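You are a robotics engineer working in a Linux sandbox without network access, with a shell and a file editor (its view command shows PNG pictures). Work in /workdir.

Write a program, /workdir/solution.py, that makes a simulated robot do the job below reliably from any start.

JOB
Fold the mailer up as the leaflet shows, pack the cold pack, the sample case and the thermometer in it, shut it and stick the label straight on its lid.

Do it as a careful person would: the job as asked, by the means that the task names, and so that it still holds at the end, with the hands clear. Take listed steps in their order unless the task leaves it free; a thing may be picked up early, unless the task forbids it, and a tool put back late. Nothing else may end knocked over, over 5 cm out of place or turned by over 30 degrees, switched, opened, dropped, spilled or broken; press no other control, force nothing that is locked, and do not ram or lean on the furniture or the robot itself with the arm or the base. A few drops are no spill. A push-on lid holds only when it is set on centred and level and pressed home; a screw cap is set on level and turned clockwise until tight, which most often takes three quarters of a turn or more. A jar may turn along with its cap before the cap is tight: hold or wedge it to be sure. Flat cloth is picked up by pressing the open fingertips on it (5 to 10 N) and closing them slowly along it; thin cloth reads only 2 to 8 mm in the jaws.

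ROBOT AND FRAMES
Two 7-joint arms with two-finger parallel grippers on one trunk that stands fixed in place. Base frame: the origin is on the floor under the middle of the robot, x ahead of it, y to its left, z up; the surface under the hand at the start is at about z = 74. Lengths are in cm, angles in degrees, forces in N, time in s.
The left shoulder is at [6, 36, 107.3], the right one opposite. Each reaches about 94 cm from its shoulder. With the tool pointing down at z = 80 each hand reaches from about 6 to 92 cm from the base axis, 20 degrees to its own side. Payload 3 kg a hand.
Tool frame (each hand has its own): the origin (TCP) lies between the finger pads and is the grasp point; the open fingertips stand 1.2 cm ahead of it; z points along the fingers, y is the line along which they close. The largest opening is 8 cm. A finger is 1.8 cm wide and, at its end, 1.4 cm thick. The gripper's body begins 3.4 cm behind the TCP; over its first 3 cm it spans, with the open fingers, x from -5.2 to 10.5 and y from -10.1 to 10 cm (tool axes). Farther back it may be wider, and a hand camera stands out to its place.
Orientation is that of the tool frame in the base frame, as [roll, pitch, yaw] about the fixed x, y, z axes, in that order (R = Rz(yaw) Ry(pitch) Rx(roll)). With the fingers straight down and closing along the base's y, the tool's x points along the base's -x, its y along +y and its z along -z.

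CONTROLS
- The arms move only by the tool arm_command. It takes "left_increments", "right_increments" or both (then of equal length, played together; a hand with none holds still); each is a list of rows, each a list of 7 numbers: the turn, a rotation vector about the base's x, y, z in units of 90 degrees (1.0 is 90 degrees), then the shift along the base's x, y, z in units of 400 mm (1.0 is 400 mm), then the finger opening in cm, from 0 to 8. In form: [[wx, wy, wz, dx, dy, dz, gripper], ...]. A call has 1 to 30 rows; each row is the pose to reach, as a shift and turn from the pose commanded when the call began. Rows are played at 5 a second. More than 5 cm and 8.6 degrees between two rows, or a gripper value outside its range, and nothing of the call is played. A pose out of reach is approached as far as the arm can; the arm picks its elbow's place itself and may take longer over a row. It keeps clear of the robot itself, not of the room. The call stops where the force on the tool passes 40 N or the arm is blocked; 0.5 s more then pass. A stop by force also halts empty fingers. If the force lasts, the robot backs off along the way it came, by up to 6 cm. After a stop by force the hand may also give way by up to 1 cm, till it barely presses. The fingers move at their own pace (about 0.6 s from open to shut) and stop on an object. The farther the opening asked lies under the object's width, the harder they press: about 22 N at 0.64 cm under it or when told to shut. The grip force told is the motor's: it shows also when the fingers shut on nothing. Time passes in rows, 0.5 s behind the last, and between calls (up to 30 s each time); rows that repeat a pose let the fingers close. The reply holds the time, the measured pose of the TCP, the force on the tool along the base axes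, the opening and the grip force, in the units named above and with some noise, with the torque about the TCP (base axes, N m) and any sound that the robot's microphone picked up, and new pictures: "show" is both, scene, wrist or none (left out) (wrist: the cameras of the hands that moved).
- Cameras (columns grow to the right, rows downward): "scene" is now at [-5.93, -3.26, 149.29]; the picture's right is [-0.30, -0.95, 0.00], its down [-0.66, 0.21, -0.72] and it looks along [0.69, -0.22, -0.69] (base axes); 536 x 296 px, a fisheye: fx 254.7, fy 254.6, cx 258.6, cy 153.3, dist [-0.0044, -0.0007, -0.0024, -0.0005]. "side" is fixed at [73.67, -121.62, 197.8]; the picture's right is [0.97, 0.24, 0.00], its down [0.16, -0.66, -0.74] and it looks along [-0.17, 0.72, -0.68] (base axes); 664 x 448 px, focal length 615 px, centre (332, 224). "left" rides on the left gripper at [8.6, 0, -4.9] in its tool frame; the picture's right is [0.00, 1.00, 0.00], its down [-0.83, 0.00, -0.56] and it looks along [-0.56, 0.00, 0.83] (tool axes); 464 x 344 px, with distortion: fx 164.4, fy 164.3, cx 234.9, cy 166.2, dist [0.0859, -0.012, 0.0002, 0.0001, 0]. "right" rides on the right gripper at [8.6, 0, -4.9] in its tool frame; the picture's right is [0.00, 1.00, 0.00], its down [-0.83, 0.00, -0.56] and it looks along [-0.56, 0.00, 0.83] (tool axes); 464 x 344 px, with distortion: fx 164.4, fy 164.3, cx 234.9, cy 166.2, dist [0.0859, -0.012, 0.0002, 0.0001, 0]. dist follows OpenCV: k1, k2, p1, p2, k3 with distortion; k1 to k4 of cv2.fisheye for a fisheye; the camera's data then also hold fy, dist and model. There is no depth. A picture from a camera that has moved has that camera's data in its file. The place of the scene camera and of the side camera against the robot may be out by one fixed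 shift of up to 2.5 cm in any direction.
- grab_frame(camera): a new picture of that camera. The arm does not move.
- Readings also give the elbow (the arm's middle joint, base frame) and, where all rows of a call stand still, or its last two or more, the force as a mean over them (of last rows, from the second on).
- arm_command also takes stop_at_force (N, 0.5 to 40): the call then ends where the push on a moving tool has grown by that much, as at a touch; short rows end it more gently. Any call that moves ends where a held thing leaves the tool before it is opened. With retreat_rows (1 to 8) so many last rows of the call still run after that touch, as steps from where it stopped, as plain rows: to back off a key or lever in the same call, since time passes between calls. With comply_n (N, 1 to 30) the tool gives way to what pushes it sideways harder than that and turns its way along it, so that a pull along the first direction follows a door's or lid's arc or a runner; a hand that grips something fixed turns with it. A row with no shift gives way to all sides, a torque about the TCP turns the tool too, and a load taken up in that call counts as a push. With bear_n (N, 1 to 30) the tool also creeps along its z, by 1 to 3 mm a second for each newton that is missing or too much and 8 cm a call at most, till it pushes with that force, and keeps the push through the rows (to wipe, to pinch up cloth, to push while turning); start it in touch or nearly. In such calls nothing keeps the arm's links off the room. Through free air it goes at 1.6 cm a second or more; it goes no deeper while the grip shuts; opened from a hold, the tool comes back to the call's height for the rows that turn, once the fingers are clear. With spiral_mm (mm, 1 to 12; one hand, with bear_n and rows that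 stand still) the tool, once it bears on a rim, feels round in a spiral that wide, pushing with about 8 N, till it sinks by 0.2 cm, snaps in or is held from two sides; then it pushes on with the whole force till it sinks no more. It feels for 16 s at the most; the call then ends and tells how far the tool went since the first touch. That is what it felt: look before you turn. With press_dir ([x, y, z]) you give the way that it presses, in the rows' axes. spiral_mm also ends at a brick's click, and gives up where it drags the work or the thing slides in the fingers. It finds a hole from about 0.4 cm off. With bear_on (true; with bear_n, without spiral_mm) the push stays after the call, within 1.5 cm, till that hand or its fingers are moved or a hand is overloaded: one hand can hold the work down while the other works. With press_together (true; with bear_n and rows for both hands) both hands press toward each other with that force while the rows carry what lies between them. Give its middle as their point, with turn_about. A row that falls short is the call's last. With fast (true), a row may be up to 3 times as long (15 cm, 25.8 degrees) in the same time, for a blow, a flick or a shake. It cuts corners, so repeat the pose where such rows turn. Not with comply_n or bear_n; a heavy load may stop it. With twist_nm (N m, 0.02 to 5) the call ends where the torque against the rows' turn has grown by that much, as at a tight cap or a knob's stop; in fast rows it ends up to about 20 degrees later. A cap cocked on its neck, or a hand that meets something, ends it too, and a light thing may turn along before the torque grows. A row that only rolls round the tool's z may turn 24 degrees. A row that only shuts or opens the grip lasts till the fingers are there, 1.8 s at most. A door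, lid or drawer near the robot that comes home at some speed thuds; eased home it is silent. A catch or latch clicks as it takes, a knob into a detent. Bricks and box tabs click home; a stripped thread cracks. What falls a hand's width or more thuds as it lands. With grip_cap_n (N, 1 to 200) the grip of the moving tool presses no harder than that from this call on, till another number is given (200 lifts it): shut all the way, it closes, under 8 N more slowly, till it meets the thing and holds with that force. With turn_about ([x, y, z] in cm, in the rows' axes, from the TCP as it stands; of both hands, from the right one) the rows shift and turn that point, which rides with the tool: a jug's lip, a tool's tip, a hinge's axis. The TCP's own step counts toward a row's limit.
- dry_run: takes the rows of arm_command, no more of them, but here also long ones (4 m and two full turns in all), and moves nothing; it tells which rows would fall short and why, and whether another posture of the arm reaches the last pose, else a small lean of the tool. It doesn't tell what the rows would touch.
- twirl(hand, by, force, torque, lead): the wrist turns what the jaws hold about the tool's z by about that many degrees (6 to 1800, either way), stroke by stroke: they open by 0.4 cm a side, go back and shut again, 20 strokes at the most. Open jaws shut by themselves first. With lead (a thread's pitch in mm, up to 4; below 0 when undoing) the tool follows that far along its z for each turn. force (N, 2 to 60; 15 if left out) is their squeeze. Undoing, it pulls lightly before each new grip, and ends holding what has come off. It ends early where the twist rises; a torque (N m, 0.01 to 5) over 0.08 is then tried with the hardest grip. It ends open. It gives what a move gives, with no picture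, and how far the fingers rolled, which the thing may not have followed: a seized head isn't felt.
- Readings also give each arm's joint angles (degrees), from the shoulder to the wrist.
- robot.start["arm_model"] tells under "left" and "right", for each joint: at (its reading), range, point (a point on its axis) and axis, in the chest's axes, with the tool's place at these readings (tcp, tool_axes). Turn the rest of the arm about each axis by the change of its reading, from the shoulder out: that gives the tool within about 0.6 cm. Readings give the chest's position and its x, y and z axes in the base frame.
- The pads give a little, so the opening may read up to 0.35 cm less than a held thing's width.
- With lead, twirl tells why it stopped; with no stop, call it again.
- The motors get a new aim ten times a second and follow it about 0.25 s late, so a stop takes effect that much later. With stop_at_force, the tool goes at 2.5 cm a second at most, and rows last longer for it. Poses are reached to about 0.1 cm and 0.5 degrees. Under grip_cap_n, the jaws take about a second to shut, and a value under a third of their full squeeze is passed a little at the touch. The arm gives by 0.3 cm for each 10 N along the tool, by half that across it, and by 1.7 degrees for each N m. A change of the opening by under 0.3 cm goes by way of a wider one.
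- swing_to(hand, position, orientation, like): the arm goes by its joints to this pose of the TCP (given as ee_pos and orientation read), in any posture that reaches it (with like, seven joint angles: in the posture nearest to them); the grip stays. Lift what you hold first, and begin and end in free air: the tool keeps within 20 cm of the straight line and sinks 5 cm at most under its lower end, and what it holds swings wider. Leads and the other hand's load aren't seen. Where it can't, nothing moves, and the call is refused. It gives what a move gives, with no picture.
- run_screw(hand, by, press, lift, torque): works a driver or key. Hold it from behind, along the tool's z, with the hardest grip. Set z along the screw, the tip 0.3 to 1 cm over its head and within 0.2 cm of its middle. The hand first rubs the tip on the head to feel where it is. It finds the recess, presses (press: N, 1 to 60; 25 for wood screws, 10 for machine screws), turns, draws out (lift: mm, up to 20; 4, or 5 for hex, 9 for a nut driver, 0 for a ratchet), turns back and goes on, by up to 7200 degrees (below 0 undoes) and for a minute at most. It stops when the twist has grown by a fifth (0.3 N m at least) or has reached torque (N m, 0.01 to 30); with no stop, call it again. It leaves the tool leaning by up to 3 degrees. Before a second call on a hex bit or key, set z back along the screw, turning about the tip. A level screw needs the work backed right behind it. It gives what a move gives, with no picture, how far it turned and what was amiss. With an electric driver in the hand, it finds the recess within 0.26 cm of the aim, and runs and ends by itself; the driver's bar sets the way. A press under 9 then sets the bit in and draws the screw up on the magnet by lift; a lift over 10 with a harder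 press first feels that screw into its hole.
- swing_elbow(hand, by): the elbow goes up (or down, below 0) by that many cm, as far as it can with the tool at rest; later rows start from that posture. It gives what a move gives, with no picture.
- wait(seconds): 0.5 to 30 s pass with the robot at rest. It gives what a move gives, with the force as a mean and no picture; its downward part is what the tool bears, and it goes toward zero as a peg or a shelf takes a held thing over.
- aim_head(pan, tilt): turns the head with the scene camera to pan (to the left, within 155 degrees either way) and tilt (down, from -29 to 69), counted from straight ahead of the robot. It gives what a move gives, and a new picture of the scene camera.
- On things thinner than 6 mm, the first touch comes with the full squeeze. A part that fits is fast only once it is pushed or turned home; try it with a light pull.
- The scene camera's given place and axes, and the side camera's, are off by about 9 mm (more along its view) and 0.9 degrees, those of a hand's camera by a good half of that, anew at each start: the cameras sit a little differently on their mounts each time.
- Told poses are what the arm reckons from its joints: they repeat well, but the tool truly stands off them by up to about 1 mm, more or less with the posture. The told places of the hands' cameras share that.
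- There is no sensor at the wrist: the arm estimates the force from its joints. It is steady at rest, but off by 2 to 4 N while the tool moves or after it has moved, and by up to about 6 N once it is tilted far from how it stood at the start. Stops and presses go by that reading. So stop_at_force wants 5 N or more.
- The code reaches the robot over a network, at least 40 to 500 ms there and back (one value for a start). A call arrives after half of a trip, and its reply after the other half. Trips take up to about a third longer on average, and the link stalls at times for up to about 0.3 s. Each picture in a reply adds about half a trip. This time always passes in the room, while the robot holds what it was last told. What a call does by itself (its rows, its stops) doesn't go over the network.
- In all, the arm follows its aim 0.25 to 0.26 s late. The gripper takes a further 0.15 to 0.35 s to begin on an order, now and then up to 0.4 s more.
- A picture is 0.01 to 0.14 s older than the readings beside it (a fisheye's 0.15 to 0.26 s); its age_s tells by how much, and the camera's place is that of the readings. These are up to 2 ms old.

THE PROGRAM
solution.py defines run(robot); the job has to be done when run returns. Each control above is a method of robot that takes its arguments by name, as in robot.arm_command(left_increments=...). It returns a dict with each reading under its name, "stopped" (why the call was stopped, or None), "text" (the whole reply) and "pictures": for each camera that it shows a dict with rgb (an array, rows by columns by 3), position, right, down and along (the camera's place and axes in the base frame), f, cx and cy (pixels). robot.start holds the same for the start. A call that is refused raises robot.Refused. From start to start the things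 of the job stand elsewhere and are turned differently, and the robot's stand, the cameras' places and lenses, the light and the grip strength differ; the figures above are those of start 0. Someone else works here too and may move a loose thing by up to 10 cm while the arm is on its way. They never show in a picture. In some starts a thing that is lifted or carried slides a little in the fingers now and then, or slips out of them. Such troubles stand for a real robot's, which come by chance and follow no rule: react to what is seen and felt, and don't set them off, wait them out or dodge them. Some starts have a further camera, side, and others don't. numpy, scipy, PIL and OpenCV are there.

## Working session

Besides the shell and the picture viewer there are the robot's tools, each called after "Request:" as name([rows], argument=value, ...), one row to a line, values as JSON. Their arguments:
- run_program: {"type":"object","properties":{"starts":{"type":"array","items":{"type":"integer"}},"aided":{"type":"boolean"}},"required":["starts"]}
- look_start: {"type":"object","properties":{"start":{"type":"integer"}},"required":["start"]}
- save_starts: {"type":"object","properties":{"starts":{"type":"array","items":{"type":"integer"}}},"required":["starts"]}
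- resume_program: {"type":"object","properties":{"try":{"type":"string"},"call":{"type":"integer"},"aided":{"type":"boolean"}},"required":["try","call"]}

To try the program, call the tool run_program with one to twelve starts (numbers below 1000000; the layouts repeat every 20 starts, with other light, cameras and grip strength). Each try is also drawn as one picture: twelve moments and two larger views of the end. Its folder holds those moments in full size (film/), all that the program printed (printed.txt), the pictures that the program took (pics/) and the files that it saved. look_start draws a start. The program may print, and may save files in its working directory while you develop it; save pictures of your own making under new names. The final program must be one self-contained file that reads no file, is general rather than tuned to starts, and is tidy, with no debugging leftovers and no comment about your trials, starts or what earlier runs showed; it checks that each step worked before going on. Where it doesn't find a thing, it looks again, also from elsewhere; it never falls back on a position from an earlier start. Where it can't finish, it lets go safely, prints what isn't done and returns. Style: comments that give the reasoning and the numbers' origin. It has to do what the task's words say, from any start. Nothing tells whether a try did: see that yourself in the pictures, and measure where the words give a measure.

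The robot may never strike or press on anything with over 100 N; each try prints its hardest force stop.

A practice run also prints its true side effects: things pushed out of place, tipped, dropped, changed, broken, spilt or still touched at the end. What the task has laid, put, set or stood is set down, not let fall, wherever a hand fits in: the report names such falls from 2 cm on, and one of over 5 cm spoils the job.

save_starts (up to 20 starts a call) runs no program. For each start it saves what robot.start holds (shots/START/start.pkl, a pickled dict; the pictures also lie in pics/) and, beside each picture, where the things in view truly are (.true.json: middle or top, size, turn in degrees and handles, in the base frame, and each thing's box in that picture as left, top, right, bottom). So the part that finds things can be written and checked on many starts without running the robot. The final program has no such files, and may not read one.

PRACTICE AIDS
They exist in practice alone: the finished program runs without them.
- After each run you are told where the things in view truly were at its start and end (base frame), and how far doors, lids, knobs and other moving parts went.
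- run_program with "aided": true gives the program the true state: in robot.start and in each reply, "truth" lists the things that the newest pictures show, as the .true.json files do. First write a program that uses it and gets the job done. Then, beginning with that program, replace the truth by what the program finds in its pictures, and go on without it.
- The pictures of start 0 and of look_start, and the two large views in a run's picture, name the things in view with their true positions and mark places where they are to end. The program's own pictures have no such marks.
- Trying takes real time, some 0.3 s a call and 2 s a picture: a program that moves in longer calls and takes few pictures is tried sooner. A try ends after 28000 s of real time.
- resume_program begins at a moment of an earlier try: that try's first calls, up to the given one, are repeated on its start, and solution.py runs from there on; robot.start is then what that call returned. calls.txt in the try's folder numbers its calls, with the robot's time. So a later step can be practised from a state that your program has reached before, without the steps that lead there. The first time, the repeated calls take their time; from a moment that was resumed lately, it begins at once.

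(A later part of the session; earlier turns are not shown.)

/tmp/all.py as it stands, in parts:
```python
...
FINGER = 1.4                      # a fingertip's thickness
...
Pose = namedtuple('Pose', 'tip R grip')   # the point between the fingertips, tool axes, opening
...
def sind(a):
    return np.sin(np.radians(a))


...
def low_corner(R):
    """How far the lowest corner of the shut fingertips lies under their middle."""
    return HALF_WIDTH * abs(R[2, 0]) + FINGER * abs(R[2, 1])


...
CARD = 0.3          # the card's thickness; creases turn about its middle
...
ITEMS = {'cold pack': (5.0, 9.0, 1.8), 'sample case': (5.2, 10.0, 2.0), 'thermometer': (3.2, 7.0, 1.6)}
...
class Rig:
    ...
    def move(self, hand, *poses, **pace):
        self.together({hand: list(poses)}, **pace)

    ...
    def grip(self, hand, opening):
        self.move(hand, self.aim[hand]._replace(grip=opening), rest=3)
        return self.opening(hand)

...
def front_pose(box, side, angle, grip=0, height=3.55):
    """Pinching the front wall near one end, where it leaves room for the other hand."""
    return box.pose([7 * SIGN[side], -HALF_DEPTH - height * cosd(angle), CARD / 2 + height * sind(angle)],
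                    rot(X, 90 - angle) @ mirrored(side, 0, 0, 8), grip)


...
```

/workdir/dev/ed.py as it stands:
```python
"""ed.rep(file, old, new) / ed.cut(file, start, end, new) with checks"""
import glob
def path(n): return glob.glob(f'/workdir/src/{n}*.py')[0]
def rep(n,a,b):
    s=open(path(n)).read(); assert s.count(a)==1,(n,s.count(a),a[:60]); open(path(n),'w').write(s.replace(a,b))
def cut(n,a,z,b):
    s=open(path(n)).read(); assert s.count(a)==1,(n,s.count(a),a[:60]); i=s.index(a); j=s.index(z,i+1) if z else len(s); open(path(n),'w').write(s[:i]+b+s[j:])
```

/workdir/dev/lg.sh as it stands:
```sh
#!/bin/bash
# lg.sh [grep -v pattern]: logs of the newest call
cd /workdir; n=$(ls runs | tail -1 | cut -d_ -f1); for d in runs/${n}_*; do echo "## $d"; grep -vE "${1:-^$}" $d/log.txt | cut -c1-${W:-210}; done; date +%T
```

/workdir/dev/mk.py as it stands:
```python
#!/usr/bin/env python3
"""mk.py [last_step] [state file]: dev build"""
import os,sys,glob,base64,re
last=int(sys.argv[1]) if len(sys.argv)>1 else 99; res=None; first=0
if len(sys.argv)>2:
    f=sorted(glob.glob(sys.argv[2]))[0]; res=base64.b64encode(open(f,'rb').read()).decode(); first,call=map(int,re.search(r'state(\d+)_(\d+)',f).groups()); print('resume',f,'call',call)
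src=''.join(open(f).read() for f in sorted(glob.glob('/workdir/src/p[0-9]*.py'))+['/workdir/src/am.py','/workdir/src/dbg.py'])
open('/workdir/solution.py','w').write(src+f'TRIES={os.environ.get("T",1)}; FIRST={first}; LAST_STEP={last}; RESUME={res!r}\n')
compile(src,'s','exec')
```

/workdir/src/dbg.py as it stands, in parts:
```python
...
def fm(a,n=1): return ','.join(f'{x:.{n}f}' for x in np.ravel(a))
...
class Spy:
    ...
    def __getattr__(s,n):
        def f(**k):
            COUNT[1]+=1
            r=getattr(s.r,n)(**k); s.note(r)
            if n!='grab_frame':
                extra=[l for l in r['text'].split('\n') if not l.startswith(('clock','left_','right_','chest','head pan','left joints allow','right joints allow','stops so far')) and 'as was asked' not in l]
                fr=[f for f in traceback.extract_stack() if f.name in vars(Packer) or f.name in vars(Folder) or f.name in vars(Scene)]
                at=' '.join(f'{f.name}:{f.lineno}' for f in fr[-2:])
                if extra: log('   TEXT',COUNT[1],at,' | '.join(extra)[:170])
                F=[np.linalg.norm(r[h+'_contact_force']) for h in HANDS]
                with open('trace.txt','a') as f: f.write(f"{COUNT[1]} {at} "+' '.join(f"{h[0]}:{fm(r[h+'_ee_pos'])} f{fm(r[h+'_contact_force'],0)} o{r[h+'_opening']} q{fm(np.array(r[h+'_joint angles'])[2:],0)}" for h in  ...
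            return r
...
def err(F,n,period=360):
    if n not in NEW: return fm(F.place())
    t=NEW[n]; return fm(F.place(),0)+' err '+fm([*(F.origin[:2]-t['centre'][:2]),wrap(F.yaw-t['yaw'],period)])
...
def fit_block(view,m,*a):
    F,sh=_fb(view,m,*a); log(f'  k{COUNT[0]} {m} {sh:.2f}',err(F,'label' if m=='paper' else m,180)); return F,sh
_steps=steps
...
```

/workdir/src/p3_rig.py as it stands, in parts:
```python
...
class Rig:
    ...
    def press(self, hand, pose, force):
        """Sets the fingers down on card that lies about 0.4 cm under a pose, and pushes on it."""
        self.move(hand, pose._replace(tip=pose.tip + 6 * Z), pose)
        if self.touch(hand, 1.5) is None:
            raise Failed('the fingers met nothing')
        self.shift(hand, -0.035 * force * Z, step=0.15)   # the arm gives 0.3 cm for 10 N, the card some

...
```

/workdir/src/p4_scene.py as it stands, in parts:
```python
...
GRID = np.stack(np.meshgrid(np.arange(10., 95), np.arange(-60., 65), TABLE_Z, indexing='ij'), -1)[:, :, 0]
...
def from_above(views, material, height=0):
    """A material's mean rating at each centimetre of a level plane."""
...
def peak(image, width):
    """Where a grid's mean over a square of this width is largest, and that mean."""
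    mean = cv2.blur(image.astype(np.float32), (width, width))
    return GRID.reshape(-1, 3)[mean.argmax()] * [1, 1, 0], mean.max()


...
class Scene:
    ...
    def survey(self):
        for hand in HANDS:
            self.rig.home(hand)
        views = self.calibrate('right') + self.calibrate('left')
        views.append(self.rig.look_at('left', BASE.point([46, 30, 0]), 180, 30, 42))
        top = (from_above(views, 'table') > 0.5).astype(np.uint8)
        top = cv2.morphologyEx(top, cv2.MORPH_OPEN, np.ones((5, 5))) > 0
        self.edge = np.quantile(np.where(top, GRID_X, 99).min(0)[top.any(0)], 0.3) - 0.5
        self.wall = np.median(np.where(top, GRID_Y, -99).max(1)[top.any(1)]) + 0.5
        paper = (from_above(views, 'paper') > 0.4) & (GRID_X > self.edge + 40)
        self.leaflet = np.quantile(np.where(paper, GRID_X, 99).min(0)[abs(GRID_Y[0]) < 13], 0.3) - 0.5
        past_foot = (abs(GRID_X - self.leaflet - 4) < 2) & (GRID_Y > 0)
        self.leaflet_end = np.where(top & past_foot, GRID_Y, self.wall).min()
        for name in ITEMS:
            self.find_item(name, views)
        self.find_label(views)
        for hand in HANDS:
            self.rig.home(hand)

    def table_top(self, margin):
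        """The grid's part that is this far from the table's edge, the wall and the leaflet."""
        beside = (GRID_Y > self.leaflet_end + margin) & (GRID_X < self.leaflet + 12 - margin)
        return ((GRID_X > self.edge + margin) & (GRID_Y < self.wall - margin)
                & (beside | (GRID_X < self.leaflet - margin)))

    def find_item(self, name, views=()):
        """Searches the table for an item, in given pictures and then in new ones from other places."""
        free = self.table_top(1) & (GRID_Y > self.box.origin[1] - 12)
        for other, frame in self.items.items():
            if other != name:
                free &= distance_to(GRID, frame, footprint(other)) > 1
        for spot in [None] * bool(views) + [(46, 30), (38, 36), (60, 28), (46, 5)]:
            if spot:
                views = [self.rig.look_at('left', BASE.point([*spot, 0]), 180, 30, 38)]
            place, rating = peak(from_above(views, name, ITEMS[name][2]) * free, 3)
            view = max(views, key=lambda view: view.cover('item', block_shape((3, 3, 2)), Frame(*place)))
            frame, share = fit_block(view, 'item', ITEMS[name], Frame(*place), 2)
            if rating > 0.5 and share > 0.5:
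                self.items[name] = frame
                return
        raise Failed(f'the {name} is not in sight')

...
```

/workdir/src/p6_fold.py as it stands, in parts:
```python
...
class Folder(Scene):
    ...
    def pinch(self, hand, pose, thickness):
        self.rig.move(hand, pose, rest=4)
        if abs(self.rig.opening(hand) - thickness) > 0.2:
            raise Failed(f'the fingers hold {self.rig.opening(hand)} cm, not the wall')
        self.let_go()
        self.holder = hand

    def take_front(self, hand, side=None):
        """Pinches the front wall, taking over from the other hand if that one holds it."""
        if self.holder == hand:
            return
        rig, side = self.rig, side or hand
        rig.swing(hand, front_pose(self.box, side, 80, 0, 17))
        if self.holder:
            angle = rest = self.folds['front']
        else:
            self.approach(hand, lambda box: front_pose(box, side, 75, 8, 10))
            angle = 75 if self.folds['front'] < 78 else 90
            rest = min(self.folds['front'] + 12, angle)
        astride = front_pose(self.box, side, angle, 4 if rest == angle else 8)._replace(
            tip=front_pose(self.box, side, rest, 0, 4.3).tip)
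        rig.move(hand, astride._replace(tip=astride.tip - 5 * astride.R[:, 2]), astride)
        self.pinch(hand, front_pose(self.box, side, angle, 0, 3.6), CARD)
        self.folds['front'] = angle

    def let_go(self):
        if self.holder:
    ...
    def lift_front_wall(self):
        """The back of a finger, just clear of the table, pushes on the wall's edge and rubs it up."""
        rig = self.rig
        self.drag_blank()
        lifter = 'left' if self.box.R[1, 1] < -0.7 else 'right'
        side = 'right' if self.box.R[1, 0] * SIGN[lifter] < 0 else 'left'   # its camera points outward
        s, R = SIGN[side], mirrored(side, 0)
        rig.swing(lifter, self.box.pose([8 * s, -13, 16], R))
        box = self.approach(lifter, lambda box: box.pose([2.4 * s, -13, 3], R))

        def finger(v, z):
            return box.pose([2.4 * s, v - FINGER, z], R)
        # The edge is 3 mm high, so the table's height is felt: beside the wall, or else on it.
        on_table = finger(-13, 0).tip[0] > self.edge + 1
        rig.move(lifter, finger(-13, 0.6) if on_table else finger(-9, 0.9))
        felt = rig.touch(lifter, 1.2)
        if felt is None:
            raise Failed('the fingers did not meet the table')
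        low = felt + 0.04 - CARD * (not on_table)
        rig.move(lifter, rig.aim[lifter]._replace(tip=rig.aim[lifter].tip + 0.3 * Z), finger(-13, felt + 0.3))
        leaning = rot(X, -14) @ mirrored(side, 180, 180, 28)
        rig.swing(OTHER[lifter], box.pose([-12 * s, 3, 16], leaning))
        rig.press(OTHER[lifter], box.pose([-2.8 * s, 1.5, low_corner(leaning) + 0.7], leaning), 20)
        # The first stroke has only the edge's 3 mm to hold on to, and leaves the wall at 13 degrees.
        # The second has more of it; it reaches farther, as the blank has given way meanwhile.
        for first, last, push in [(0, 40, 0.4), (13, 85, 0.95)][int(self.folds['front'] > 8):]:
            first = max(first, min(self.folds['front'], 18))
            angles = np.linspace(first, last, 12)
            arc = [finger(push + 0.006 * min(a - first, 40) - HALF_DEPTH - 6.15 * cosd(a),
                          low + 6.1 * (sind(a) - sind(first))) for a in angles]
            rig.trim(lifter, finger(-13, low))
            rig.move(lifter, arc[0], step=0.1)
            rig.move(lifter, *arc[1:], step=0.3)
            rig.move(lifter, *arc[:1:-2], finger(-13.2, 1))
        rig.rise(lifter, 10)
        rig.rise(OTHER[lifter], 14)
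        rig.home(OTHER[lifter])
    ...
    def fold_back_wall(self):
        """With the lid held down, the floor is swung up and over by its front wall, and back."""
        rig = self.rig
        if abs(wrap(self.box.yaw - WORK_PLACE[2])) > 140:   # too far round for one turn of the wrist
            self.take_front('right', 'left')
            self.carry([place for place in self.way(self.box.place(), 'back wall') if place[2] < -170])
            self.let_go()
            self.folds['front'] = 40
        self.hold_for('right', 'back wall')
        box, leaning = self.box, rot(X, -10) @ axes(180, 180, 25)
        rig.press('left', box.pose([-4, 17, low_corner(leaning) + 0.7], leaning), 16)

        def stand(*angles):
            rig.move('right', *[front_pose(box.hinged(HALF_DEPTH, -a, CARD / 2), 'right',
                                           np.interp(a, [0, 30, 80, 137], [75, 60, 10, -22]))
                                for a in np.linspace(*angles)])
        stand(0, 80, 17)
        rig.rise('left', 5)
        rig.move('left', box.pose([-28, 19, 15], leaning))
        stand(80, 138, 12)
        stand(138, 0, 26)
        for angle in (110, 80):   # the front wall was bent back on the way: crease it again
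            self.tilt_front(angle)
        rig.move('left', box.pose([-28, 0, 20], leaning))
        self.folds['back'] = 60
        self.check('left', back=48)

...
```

View /workdir/pics/m.png

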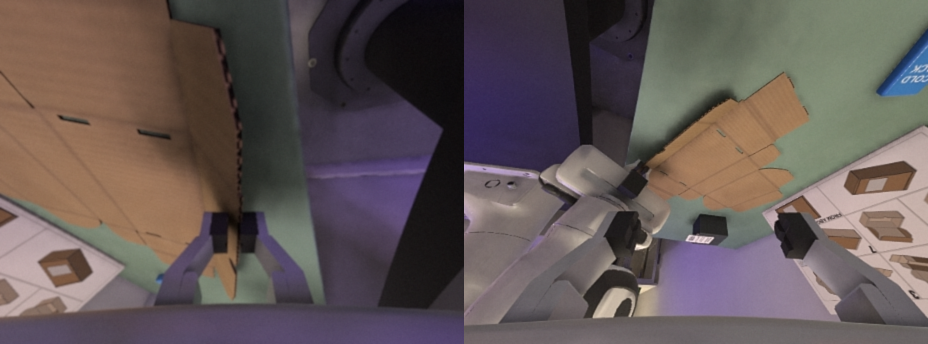

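```bash
cd /workdir/dev; python - <<'E'
from ed import *
cut('p6',"            angle = 75 if self.folds","        self.folds['front'] = angle\n\n    def let_go",'''            rest = self.folds['front']
            angle = 75 if rest < 75 else 90
        # Wide jaws would push the mailer away by the wall's top edge: they first close on the
        # wall as it leans, and stand it up from there.
        pose, slant = front_pose(self.box, side, angle, 0, 3.6), 2.7 * sind(angle - rest)
        astride = Pose(front_pose(self.box, side, rest).tip - slant / 2 * self.box.R[:, 1], pose.R, 4 + slant)
        rig.move(hand, astride._replace(tip=astride.tip - 5 * astride.R[:, 2]), astride)
        if slant > 0.6:
            rig.grip(hand, slant)
        self.pinch(hand, pose, CARD)
''')
rep('p6',"self.rig.move(hand, pose, rest=4)","self.rig.move(hand, pose, step=0.3, rest=3)")
cut('p6',"        # The first stroke has only","            angles = np.linspace",'''        # At first the finger has only the edge's 3 mm to hold on to. Two short strokes leave the
        # wall at some 13 degrees, so that the long one holds. The blank gives way a little each time.
        strokes = [(0, 40, 0.8), (4, 40, 1), (13, 88, 1.2)]
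        for first, last, push in strokes if self.folds['front'] < 20 else [(self.folds['front'], 88, 0.8)]:
''')
rep('p6',"push + 0.006 * min","push + 0.004 * min")
rep('p6',"box.pose([2.4 * s, v - FINGER","box.pose([2.2 * s, v - FINGER")
rep('p6',"[2.4 * s, -13, 3]","[2.2 * s, -14, 5]")
rep('p6',"[-2.8 * s, 1.5, low_corner(leaning) + 0.7], leaning), 20)","[-2.3 * s, 1.5, low_corner(leaning) + 0.7], leaning), 18)")
rep('p6',"leaning), 16)","leaning), 11)")
rep('p3',"-0.035 * force * Z, step=0.15)   # the arm gives 0.3 cm for 10 N, the card some","-0.05 * force * Z, step=0.15)   # arm, wrist and card give 0.5 cm for 10 N")
rep('p4',"paper = (from_above(views, 'paper') > 0.4)","paper = (from_above(views, 'item') > 0.4)")
rep('p4','''is largest, and that mean."""
    mean = cv2.blur(image.astype(np.float32), (width, width))
    return GRID.reshape(-1, 3)[mean.argmax()] * [1, 1, 0], mean.max()''','''stands out most, and that mean."""
    mean, surround = (cv2.blur(image.astype(np.float32), (k, k)).ravel() for k in (width, width + 10))
    best = np.argmax(mean - surround / 2)
    return GRID.reshape(-1, 3)[best] * [1, 1, 0], mean[best]''')
rep('p4',"free = self.table_top(1) &","free = self.table_top(2) &")
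rep('dbg',"err(F,'label' if m=='paper' else m,180)","err(F,'label' if m=='paper' else [n for n in ITEMS if ITEMS[n]==a[0]][0],180)")
rep('dbg',"fm(r[h+'_ee_pos'])","fm(r[h+'_ee_pos'],2)")
E
T=2 ./mk.py
```

```text
(no output)
```

Request:
run_program(starts=[29,24], aided=true)

```text
start 29: the program ran to its end; ended at 198 s after 100 calls; force stops 2, the hardest at 40 N; side effects: send box is still touched; picture: runs/047_start29/film.png
truly, at the start (base frame, cm): mailer middle [51.7, -2.6, 74.1], turned -85.0 degrees; cold pack middle [73.6, 22.5, 74.9], turned -68.0 degrees; mailer inside top [52.1, -2.6, 74.3], turned -85.0 degrees; sample case middle [61.6, 32.2, 75.0], turned -71.0 degrees; thermometer middle [43.3, 40.1, 74.8], turned -149.0 degrees; label middle [49.9, -40.9, 81.5], turned -92.0 degrees; mailer right back ear middle [62.2, -14.6, 74.1], turned to 0.0 degrees (shut 90.0, open 0.0); mailer right lid wing middle [71.7, -12.5, 74.1], turned to 0.0 degrees (shut 90.0, open 0.0); mailer back wall middle [61.2, -1.8, 74.1], turned to -0.0 degrees (shut 90.0, open 0.0); mailer right outer wall middle [52.9, -16.1, 74.1], turned to 0.0 degrees (shut 90.0, open 0.0); mailer lid middle [70.6, -1.0, 74.1], turned to 0.0 degrees (shut 90.0, open 0.0); mailer right wall top middle [53.2, -19.6, 74.1], turned to 0.0 degrees (shut 90.0, open 0.0); mailer right inner wall middle [53.5, -23.0, 74.1], turned to 0.0 degrees (shut 90.0, open 0.0); mailer left inner wall middle [49.9, 17.7, 74.1], turned to 0.0 degrees (shut 90.0, open 0.0); mailer tuck flap middle [79.6, -0.2, 74.1], turned to -0.0 degrees (shut 90.0, open 0.0); mailer left wall top middle [50.2, 14.3, 74.1], turned to 0.0 degrees (shut 90.0, open 0.0)
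truly, at the end (base frame, cm): mailer middle [53.8, -2.3, 74.1], turned -83.0 degrees; cold pack middle [73.6, 22.5, 74.9], turned -68.0 degrees; mailer inside top [54.2, -2.2, 74.3], turned -83.0 degrees; sample case middle [61.6, 32.2, 75.0], turned -71.0 degrees; thermometer middle [43.3, 40.1, 74.8], turned -149.0 degrees; label middle [49.9, -40.9, 81.5], turned -92.0 degrees; mailer front wall middle [44.5, -3.4, 75.3], turned to 22.2 degrees (shut 90.0, open 0.0); mailer back wall middle [63.3, -1.1, 74.2], turned to 0.1 degrees (shut 90.0, open 0.0); mailer left outer wall middle [52.1, 11.1, 74.2], turned to 0.2 degrees (shut 90.0, open 0.0); mailer right front ear middle [46.2, -16.2, 75.3], turned to -0.0 degrees (shut 90.0, open 0.0); mailer left back ear middle [61.5, 11.6, 74.2], turned to 0.0 degrees (shut 90.0, open 0.0); mailer left wall top middle [51.7, 14.6, 74.2], turned to -0.0 degrees (shut 90.0, open 0.0); mailer left front ear middle [43.0, 9.3, 75.3], turned to 0.0 degrees (shut 90.0, open 0.0); mailer right outer wall middle [55.4, -15.7, 74.2], turned to 0.1 degrees (shut 90.0, open 0.0); mailer right back ear middle [64.7, -13.9, 74.2], turned to 0.3 degrees (shut 90.0, open 0.0); mailer left inner wall middle [51.2, 18.0, 74.2], turned to -0.0 degrees (shut 90.0, open 0.0)
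truly, parts that move: mailer right back ear turns from 90 (shut) to 0 (open) degrees: 0 at the start, 0 to 0.3 on the way, 0.3 at the end; mailer right lid wing turns from 90 (shut) to 0 (open) degrees: 0 at the start, 0 to 0 on the way, 0 at the end; mailer back wall turns from 90 (shut) to 0 (open) degrees: -0 at the start, -0 to 0.1 on the way, 0.1 at the end; mailer right outer wall turns from 90 (shut) to 0 (open) degrees: 0 at the start, 0 to 0.2 on the way, 0.1 at the end; mailer lid turns from 90 (shut) to 0 (open) degrees: 0 at the start, 0 to 0 on the way, 0 at the end; mailer right wall top turns from 90 (shut) to 0 (open) degrees: 0 at the start, 0 to 0 on the way, -0 at the end; mailer right inner wall turns from 90 (shut) to 0 (open) degrees: 0 at the start, 0 to 0 on the way, -0 at the end; mailer left inner wall turns from 90 (shut) to 0 (open) degrees: 0 at the start, 0 to 0 on the way, -0 at the end

start 24: the program ran to its end; ended at 255 s after 131 calls; force stops 1, the hardest at 40 N; side effects: none; picture: runs/047_start24/film.png
truly, at the start (base frame, cm): mailer middle [38.1, -4.2, 74.1], turned -112.0 degrees; cold pack middle [60.7, 26.3, 74.9], turned -154.0 degrees; mailer inside top [38.5, -4.4, 74.3], turned -112.0 degrees; sample case middle [42.6, 44.2, 75.0], turned 91.0 degrees; thermometer middle [42.0, 27.4, 74.8], turned 145.0 degrees; label middle [57.4, -38.0, 81.5], turned -80.0 degrees; mailer tuck flap middle [64.0, -14.9, 74.1], turned to -0.0 degrees (shut 90.0, open 0.0); mailer right lid wing middle [51.4, -22.2, 74.1], turned to 0.0 degrees (shut 90.0, open 0.0); mailer lid middle [55.6, -11.4, 74.1], turned to -0.0 degrees (shut 90.0, open 0.0); label feeder middle [60.9, -37.4, 77.7], turned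 -80.0 degrees; mailer left inner wall middle [45.9, 14.7, 74.1], turned to 0.0 degrees (shut 90.0, open 0.0); mailer back wall middle [47.0, -7.9, 74.1], turned to -0.0 degrees (shut 90.0, open 0.0); mailer right back ear middle [42.0, -19.7, 74.1], turned to 0.0 degrees (shut 90.0, open 0.0); mailer left lid wing middle [60.1, -0.8, 74.1], turned to 0.0 degrees (shut 90.0, open 0.0); mailer left wall top middle [44.6, 11.5, 74.1], turned to 0.0 degrees (shut 90.0, open 0.0); mailer left outer wall middle [43.2, 8.3, 74.1], turned to 0.0 degrees (shut 90.0, open 0.0)
truly, at the end (base frame, cm): mailer middle [38.2, -4.0, 74.1], turned -110.0 degrees; cold pack middle [60.7, 26.3, 74.9], turned -154.0 degrees; mailer inside top [38.5, -4.2, 74.3], turned -110.0 degrees; sample case middle [42.6, 44.2, 75.0], turned 91.0 degrees; thermometer middle [38.9, 32.9, 74.8], turned 145.0 degrees; label middle [57.4, -38.0, 81.5], turned -80.0 degrees; mailer front wall middle [29.2, -0.7, 74.6], turned to 7.6 degrees (shut 90.0, open 0.0); mailer right front ear middle [24.9, -12.8, 74.5], turned to 0.0 degrees (shut 90.0, open 0.0); mailer left front ear middle [33.8, 11.3, 74.5], turned to 0.0 degrees (shut 90.0, open 0.0); mailer right outer wall middle [33.5, -16.7, 74.2], turned to 0.0 degrees (shut 90.0, open 0.0); mailer right wall top middle [32.2, -20.0, 74.2], turned to 0.0 degrees (shut 90.0, open 0.0); mailer left outer wall middle [42.8, 8.6, 74.2], turned to 0.0 degrees (shut 90.0, open 0.0); mailer back wall middle [47.1, -7.4, 74.2], turned to 0.0 degrees (shut 90.0, open 0.0); mailer right inner wall middle [31.0, -23.2, 74.2], turned to 0.0 degrees (shut 90.0, open 0.0); mailer left wall top middle [44.1, 11.9, 74.2], turned to 0.0 degrees (shut 90.0, open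 0.0); mailer right back ear middle [42.5, -19.4, 74.2], turned to 0.0 degrees (shut 90.0, open 0.0)
truly, parts that move: mailer tuck flap turns from 90 (shut) to 0 (open) degrees: -0 at the start, -0 to -0 on the way, -0 at the end; mailer right lid wing turns from 90 (shut) to 0 (open) degrees: 0 at the start, 0 to 0.1 on the way, 0.1 at the end; mailer lid turns from 90 (shut) to 0 (open) degrees: -0 at the start, -0 to -0 on the way, -0 at the end; mailer left inner wall turns from 90 (shut) to 0 (open) degrees: 0 at the start, 0 to 0 on the way, 0 at the end; mailer back wall turns from 90 (shut) to 0 (open) degrees: -0 at the start, -1 to -0 on the way, 0 at the end; mailer right back ear turns from 90 (shut) to 0 (open) degrees: 0 at the start, 0 to 0 on the way, 0 at the end; mailer left lid wing turns from 90 (shut) to 0 (open) degrees: 0 at the start, 0 to 0 on the way, 0 at the end; mailer left wall top turns from 90 (shut) to 0 (open) degrees: 0 at the start, 0 to 0 on the way, 0 at the end
```

```bash
/workdir/dev/lg.sh
```

```text
## runs/047_start24
== 0 find the things call 0 t=0
  k9 item 1.00 61,27,25 err -0.0,0.3,-0.7
  k9 item 1.00 42,44,-90 err -0.2,-0.1,-0.6
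  k9 item 0.93 42,27,-32 err 0.1,0.1,2.7
  k10 paper 0.96 57,-38,-80 err 0.0,0.1,0.5
  table 25.5 75.5 53.5 23.0 label 57.4,-37.9,-79.5 mount -0.5,0.7,0.1,0.1,-0.1,0.4 0.1,0.4,-0.7,0.2,-0.5,0.0
== 1 make room for the blank call 34 t=60
  k11 item 0.90 42,27,-36 err 0.1,0.0,-0.9
== 2 fold the front wall call 50 t=88
  k12l 0.99 38,-4,248 err 0.1,-0.2,-0.4
  k13l 0.99 38,-4,248 err 0.1,-0.2,-0.4
   TEXT 75 lift_front_wall:1069 stopped in row 18 (left hand): the force on the tool passed its limit at 40 N (the readings are from after the stop); the commanded pose is now the measured one
FAIL Failed('the arm stopped: stopped in row 18 (left hand): the force on the tool passed its limit at 40 N (the readings are from after the stop); the commanded pose is now the measured one') lift_front_wall:1
  truth FW=20 [39.2, -4.6, 74.1] -110.0
== 2 fold the front wall call 89 t=168
  k14l 0.98 41,-5,249 err 0.7,-0.3,0.2 F=9/20
  k15l 0.99 41,-5,249 err 0.5,-0.3,0.3
  k16l 0.99 38,-4,250 err 0.2,-0.2,-0.5 F=2/8
FAIL Failed('the front panel stands at 2 degrees only') lift_front_wall:1076 check:951
  truth FW=8 [38.2, -4.0, 74.1] -110.0
## runs/047_start29
== 0 find the things call 0 t=0
  k9 item 0.95 74,22,-67 err 0.3,-0.2,0.6
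  k9 item 0.92 61,32,-71 err -0.2,0.0,-0.0
  k9 item 1.00 43,40,30 err -0.2,-0.2,-1.2
  k10 paper 0.96 50,-41,-92 err -0.1,-0.0,0.0
  table 35.5 85.5 53.5 53.5 label 49.8,-40.9,-92.0 mount 0.2,0.6,-1.3,-0.3,-0.4,0.3 0.2,0.1,-0.1,-0.3,-0.2,0.0
== 1 make room for the blank call 34 t=65
== 2 fold the front wall call 36 t=68
  k11l 0.99 52,-3,275 err -0.0,-0.3,-0.3
  k12l 0.99 52,-3,275 err -0.0,-0.3,-0.3
   TEXT 56 lift_front_wall:1068 stopped in row 1 (right hand): the force on the tool passed its limit at 40 N (the readings are from after the stop); the commanded pose is now the measured one
FAIL Failed('the arm stopped: stopped in row 1 (right hand): the force on the tool passed its limit at 40 N (the readings are from after the stop); the commanded pose is now the measured one') lift_front_wall:1
  truth FW=12 [52.3, -2.5, 74.1] -84.0
== 2 fold the front wall call 70 t=135
  k13l 1.00 53,-3,275 err -0.0,-0.3,-0.8 F=2/12
  k14l 0.99 53,-3,275 err -0.0,-0.3,-0.7
   TEXT 96 lift_front_wall:1069 stopped in row 19 (left hand): the force on the tool passed its limit at 40 N (the readings are from after the stop); the commanded pose is now the measured one
FAIL Failed('the arm stopped: stopped in row 19 (left hand): the force on the tool passed its limit at 40 N (the readings are from after the stop); the commanded pose is now the measured one') lift_front_wall:1
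  truth FW=22 [53.8, -2.3, 74.1] -83.0
15:39:18
```

```bash
cd /workdir; ls; wc -l src/*; cat src/p0_geo.py src/p1_model.py
```

```text
dev
pics
runs
shots
solution.py
src
start0
    1 src/am.py
   86 src/dbg.py
  106 src/p0_geo.py
   80 src/p1_model.py
  190 src/p2_vision.py
  206 src/p3_rig.py
  215 src/p4_scene.py
  119 src/p5_poses.py
  295 src/p6_fold.py
  227 src/p7_pack.py
   46 src/p8_run.py
   35 src/x1.py
 1606 total
"""Fold a roll-end mailer, pack it, shut it and label it, with two arms and their hand cameras.

Lengths are in cm, angles in degrees, forces in N. Most poses are written in the mailer's own
frame: u to its right, v to its back (the lid's side), z up from the table, with the origin under
the middle of its floor. Azimuths in that frame: 0 right, 90 back, 180 left, -90 front.
"""
import itertools
from collections import namedtuple

import cv2
import numpy as np
from scipy.optimize import least_squares
from scipy.spatial.transform import Rotation

# ------------------------------------------------------------------------------------ geometry

HANDS = ('left', 'right')
OTHER = {'left': 'right', 'right': 'left'}
SIGN = {'left': -1, 'right': 1}   # the sign of u on that hand's side
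TABLE_Z = 74.0                    # from the task's text
TIP = 1.2                         # the fingertips stand this far ahead of the TCP
FINGER = 1.4                      # a fingertip's thickness
HALF_WIDTH = 0.875                # half of its width
X, Y, Z = np.eye(3)

Pose = namedtuple('Pose', 'tip R grip')   # the point between the fingertips, tool axes, opening


class Failed(Exception):
    """A step did not work. It may be tried again after a fresh look."""


def sind(a):
    return np.sin(np.radians(a))


def cosd(a):
    return np.cos(np.radians(a))


def unit(a):
    return np.array([cosd(a), sind(a)])


def wrap(a, period=360):
    return (a + period / 2) % period - period / 2


def rot(axis, angle):
    x, y, z = axis
    k = np.array([[0, -z, y], [z, 0, -x], [-y, x, 0]])
    return np.eye(3) + sind(angle) * k + (1 - cosd(angle)) * k @ k


def turn_between(a, b):
    """The rotation vector (degrees) that takes axes a to axes b."""
    return Rotation.from_matrix(b @ a.T).as_rotvec(degrees=True)


def axes(camera, toward=0.0, lean=0.0):
    """Tool axes: fingers down, camera at one azimuth, the hand leaning toward another."""
    return rot([-sind(toward), cosd(toward), 0], lean) @ rot(Z, camera) @ np.diag([1., -1, -1])


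def mirrored(hand, camera, toward=0.0, lean=0.0):
    """axes() as written for the right hand, mirrored for the left one."""
    if hand == 'left':
        camera, toward = 180 - camera, 180 - toward
    return axes(camera, toward, lean)


def low_corner(R):
    """How far the lowest corner of the shut fingertips lies under their middle."""
    return HALF_WIDTH * abs(R[2, 0]) + FINGER * abs(R[2, 1])


class Frame:
    """A thing's own frame, given in the robot's base frame."""

    def __init__(self, x, y, yaw, z=TABLE_Z):
        self.origin = np.array([x, y, z], float)
        self.yaw = float(yaw)
        self.R = rot(Z, yaw)

    def place(self):
        return np.array([*self.origin[:2], self.yaw])

    def point(self, p):
        return self.origin + np.asarray(p, float) @ self.R.T

    def local(self, p):
        return (np.asarray(p, float) - self.origin) @ self.R

    def pose(self, tip, R, grip=0.0):
        return Pose(self.point(tip), self.R @ R, grip)

    def hinged(self, v, angle, z=0.0):
        """This frame turned about the line along u through (v, z); above 0 its back goes up."""
        frame = Frame(0, 0, self.yaw)
        frame.R = self.R @ rot(X, angle)
        frame.origin = self.point([0, v, z]) - frame.R @ [0, v, z]
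        return frame


BASE = Frame(0, 0, 0)


# ---------------------------------------------------------------------- the things and their sizes
# All sizes were measured in hand-camera pictures of the things.

CARD = 0.3          # the card's thickness; creases turn about its middle
HALF_DEPTH = 6.4    # from the middle of the floor to the front and back creases
LID = 12.45         # from the lid's hinge to the tuck's crease
TUCK = 5.85
LID_TOP = 6.5       # the shut lid's height
ITEMS = {'cold pack': (5.0, 9.0, 1.8), 'sample case': (5.2, 10.0, 2.0), 'thermometer': (3.2, 7.0, 1.6)}
LABEL = (7.0, 9.5, 0.02)
LABEL_Z = TABLE_Z + 7.5   # the top of the feeder


def rect(u0, u1, v0, v1):
    return np.array([(u0, v0), (u1, v0), (u1, v1), (u0, v1)], float)


FEEDER = rect(-6, 6, -2.3, 9.5)   # in the label's frame; the label's front end hangs over it


def blank_panels():
    """name: (parent, a point of the crease, its axis, outline in the flat blank)."""
    ear = np.array([(10, 6.65), (16, 6.65), (16, 10.9), (13.6, 12.2), (10, 12.5)])
    wing = np.array([(9.17, 13), (10.6, 13.4), (12.4, 14.9), (13.9, 17), (14.65, 19.1), (14.55, 22.65),
                     (9.17, 24.6)])
    inner = np.array([(17.3, -6.1), (23.5, -5.8), (23.5, 5.8), (17.3, 6.1)])
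    tuck = np.array([(-8.8, 25.15), (8.8, 25.15), (8.6, 29.7), (7.2, 30.9), (-7.2, 30.9), (-8.6, 29.7)])
    panels = {'floor': (None, 0 * X, X, rect(-10.3, 10.3, -6.4, 6.4)),
              'front': ('floor', -6.4 * Y, -X, rect(-10, 10, -12.65, -6.4)),
              'back': ('floor', 6.4 * Y, X, rect(-10, 10, 6.4, 12.7)),
              'lid': ('back', 12.7 * Y, X, rect(-9.17, 9.17, 12.7, 25.15)),
              'tuck': ('lid', 25.15 * Y, X, tuck)}
    for side, s in SIGN.items():
        for name, parent, u, outline in (
                ('front ear', 'front', 10, ear * [1, -1]), ('back ear', 'back', 10, ear),
                ('outer', 'floor', 10.3, rect(10.3, 16.63, -6.4, 6.4)),
                ('top', side + ' outer', 16.63, rect(16.63, 17.3, -6.1, 6.1)),
                ('inner', side + ' top', 17.3, inner), ('wing', 'lid', 9.17, wing)):
            panels[f'{side} {name}'] = (parent, s * u * X, -s * Y, outline * [s, 1])
    return panels


PANELS = blank_panels()


def slab(outline, height):
    return np.array([(u, v, z) for z in (0, height) for u, v in outline])


SLABS = {name: slab(panel[3], CARD) for name, panel in PANELS.items()}


def mailer_shape(folds):
    """The corners of each panel, for creases folded by these angles."""
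    placed = {None: (np.eye(3), np.zeros(3))}
    for name, (parent, point, axis, _) in PANELS.items():
        R, shift = placed[parent]
        turned = R @ rot(axis, folds[name]) if folds.get(name) else R
        placed[name] = turned, shift + (R - turned) @ (point + Z * CARD / 2)
    return [SLABS[name] @ placed[name][0].T + placed[name][1] for name in PANELS]


def block_shape(size):
    return [slab(rect(-size[0] / 2, size[0] / 2, -size[1] / 2, size[1] / 2), size[2])]


def hand_shape(opening):
    """Fingers, body and camera as blocks in tool axes, from the fingertips (task text)."""
    def block(x0, x1, y0, y1, near, far):
        return slab(rect(x0, x1, y0, y1), near - far) - near * Z
    half = opening / 2
    blocks = [block(-2, 2, -10.1, 10.1, 4.6, 7), block(-5.2, 3.2, -10.3, 10.3, 7, 14),
              block(3, 11.3, -2.1, 2.1, 6.9, 11.6)]
    for s in (-1, 1):
        blocks += [block(-0.9, 0.9, s * half, s * (half + 1.5), 0, 2),
                   np.r_[block(-0.9, 0.9, s * half, s * (half + 1.5), 1, 2),
                         block(-1.1, 1.1, s * half, s * (half + 2.7), 3.6, 4.8)]]
    return blocks
```

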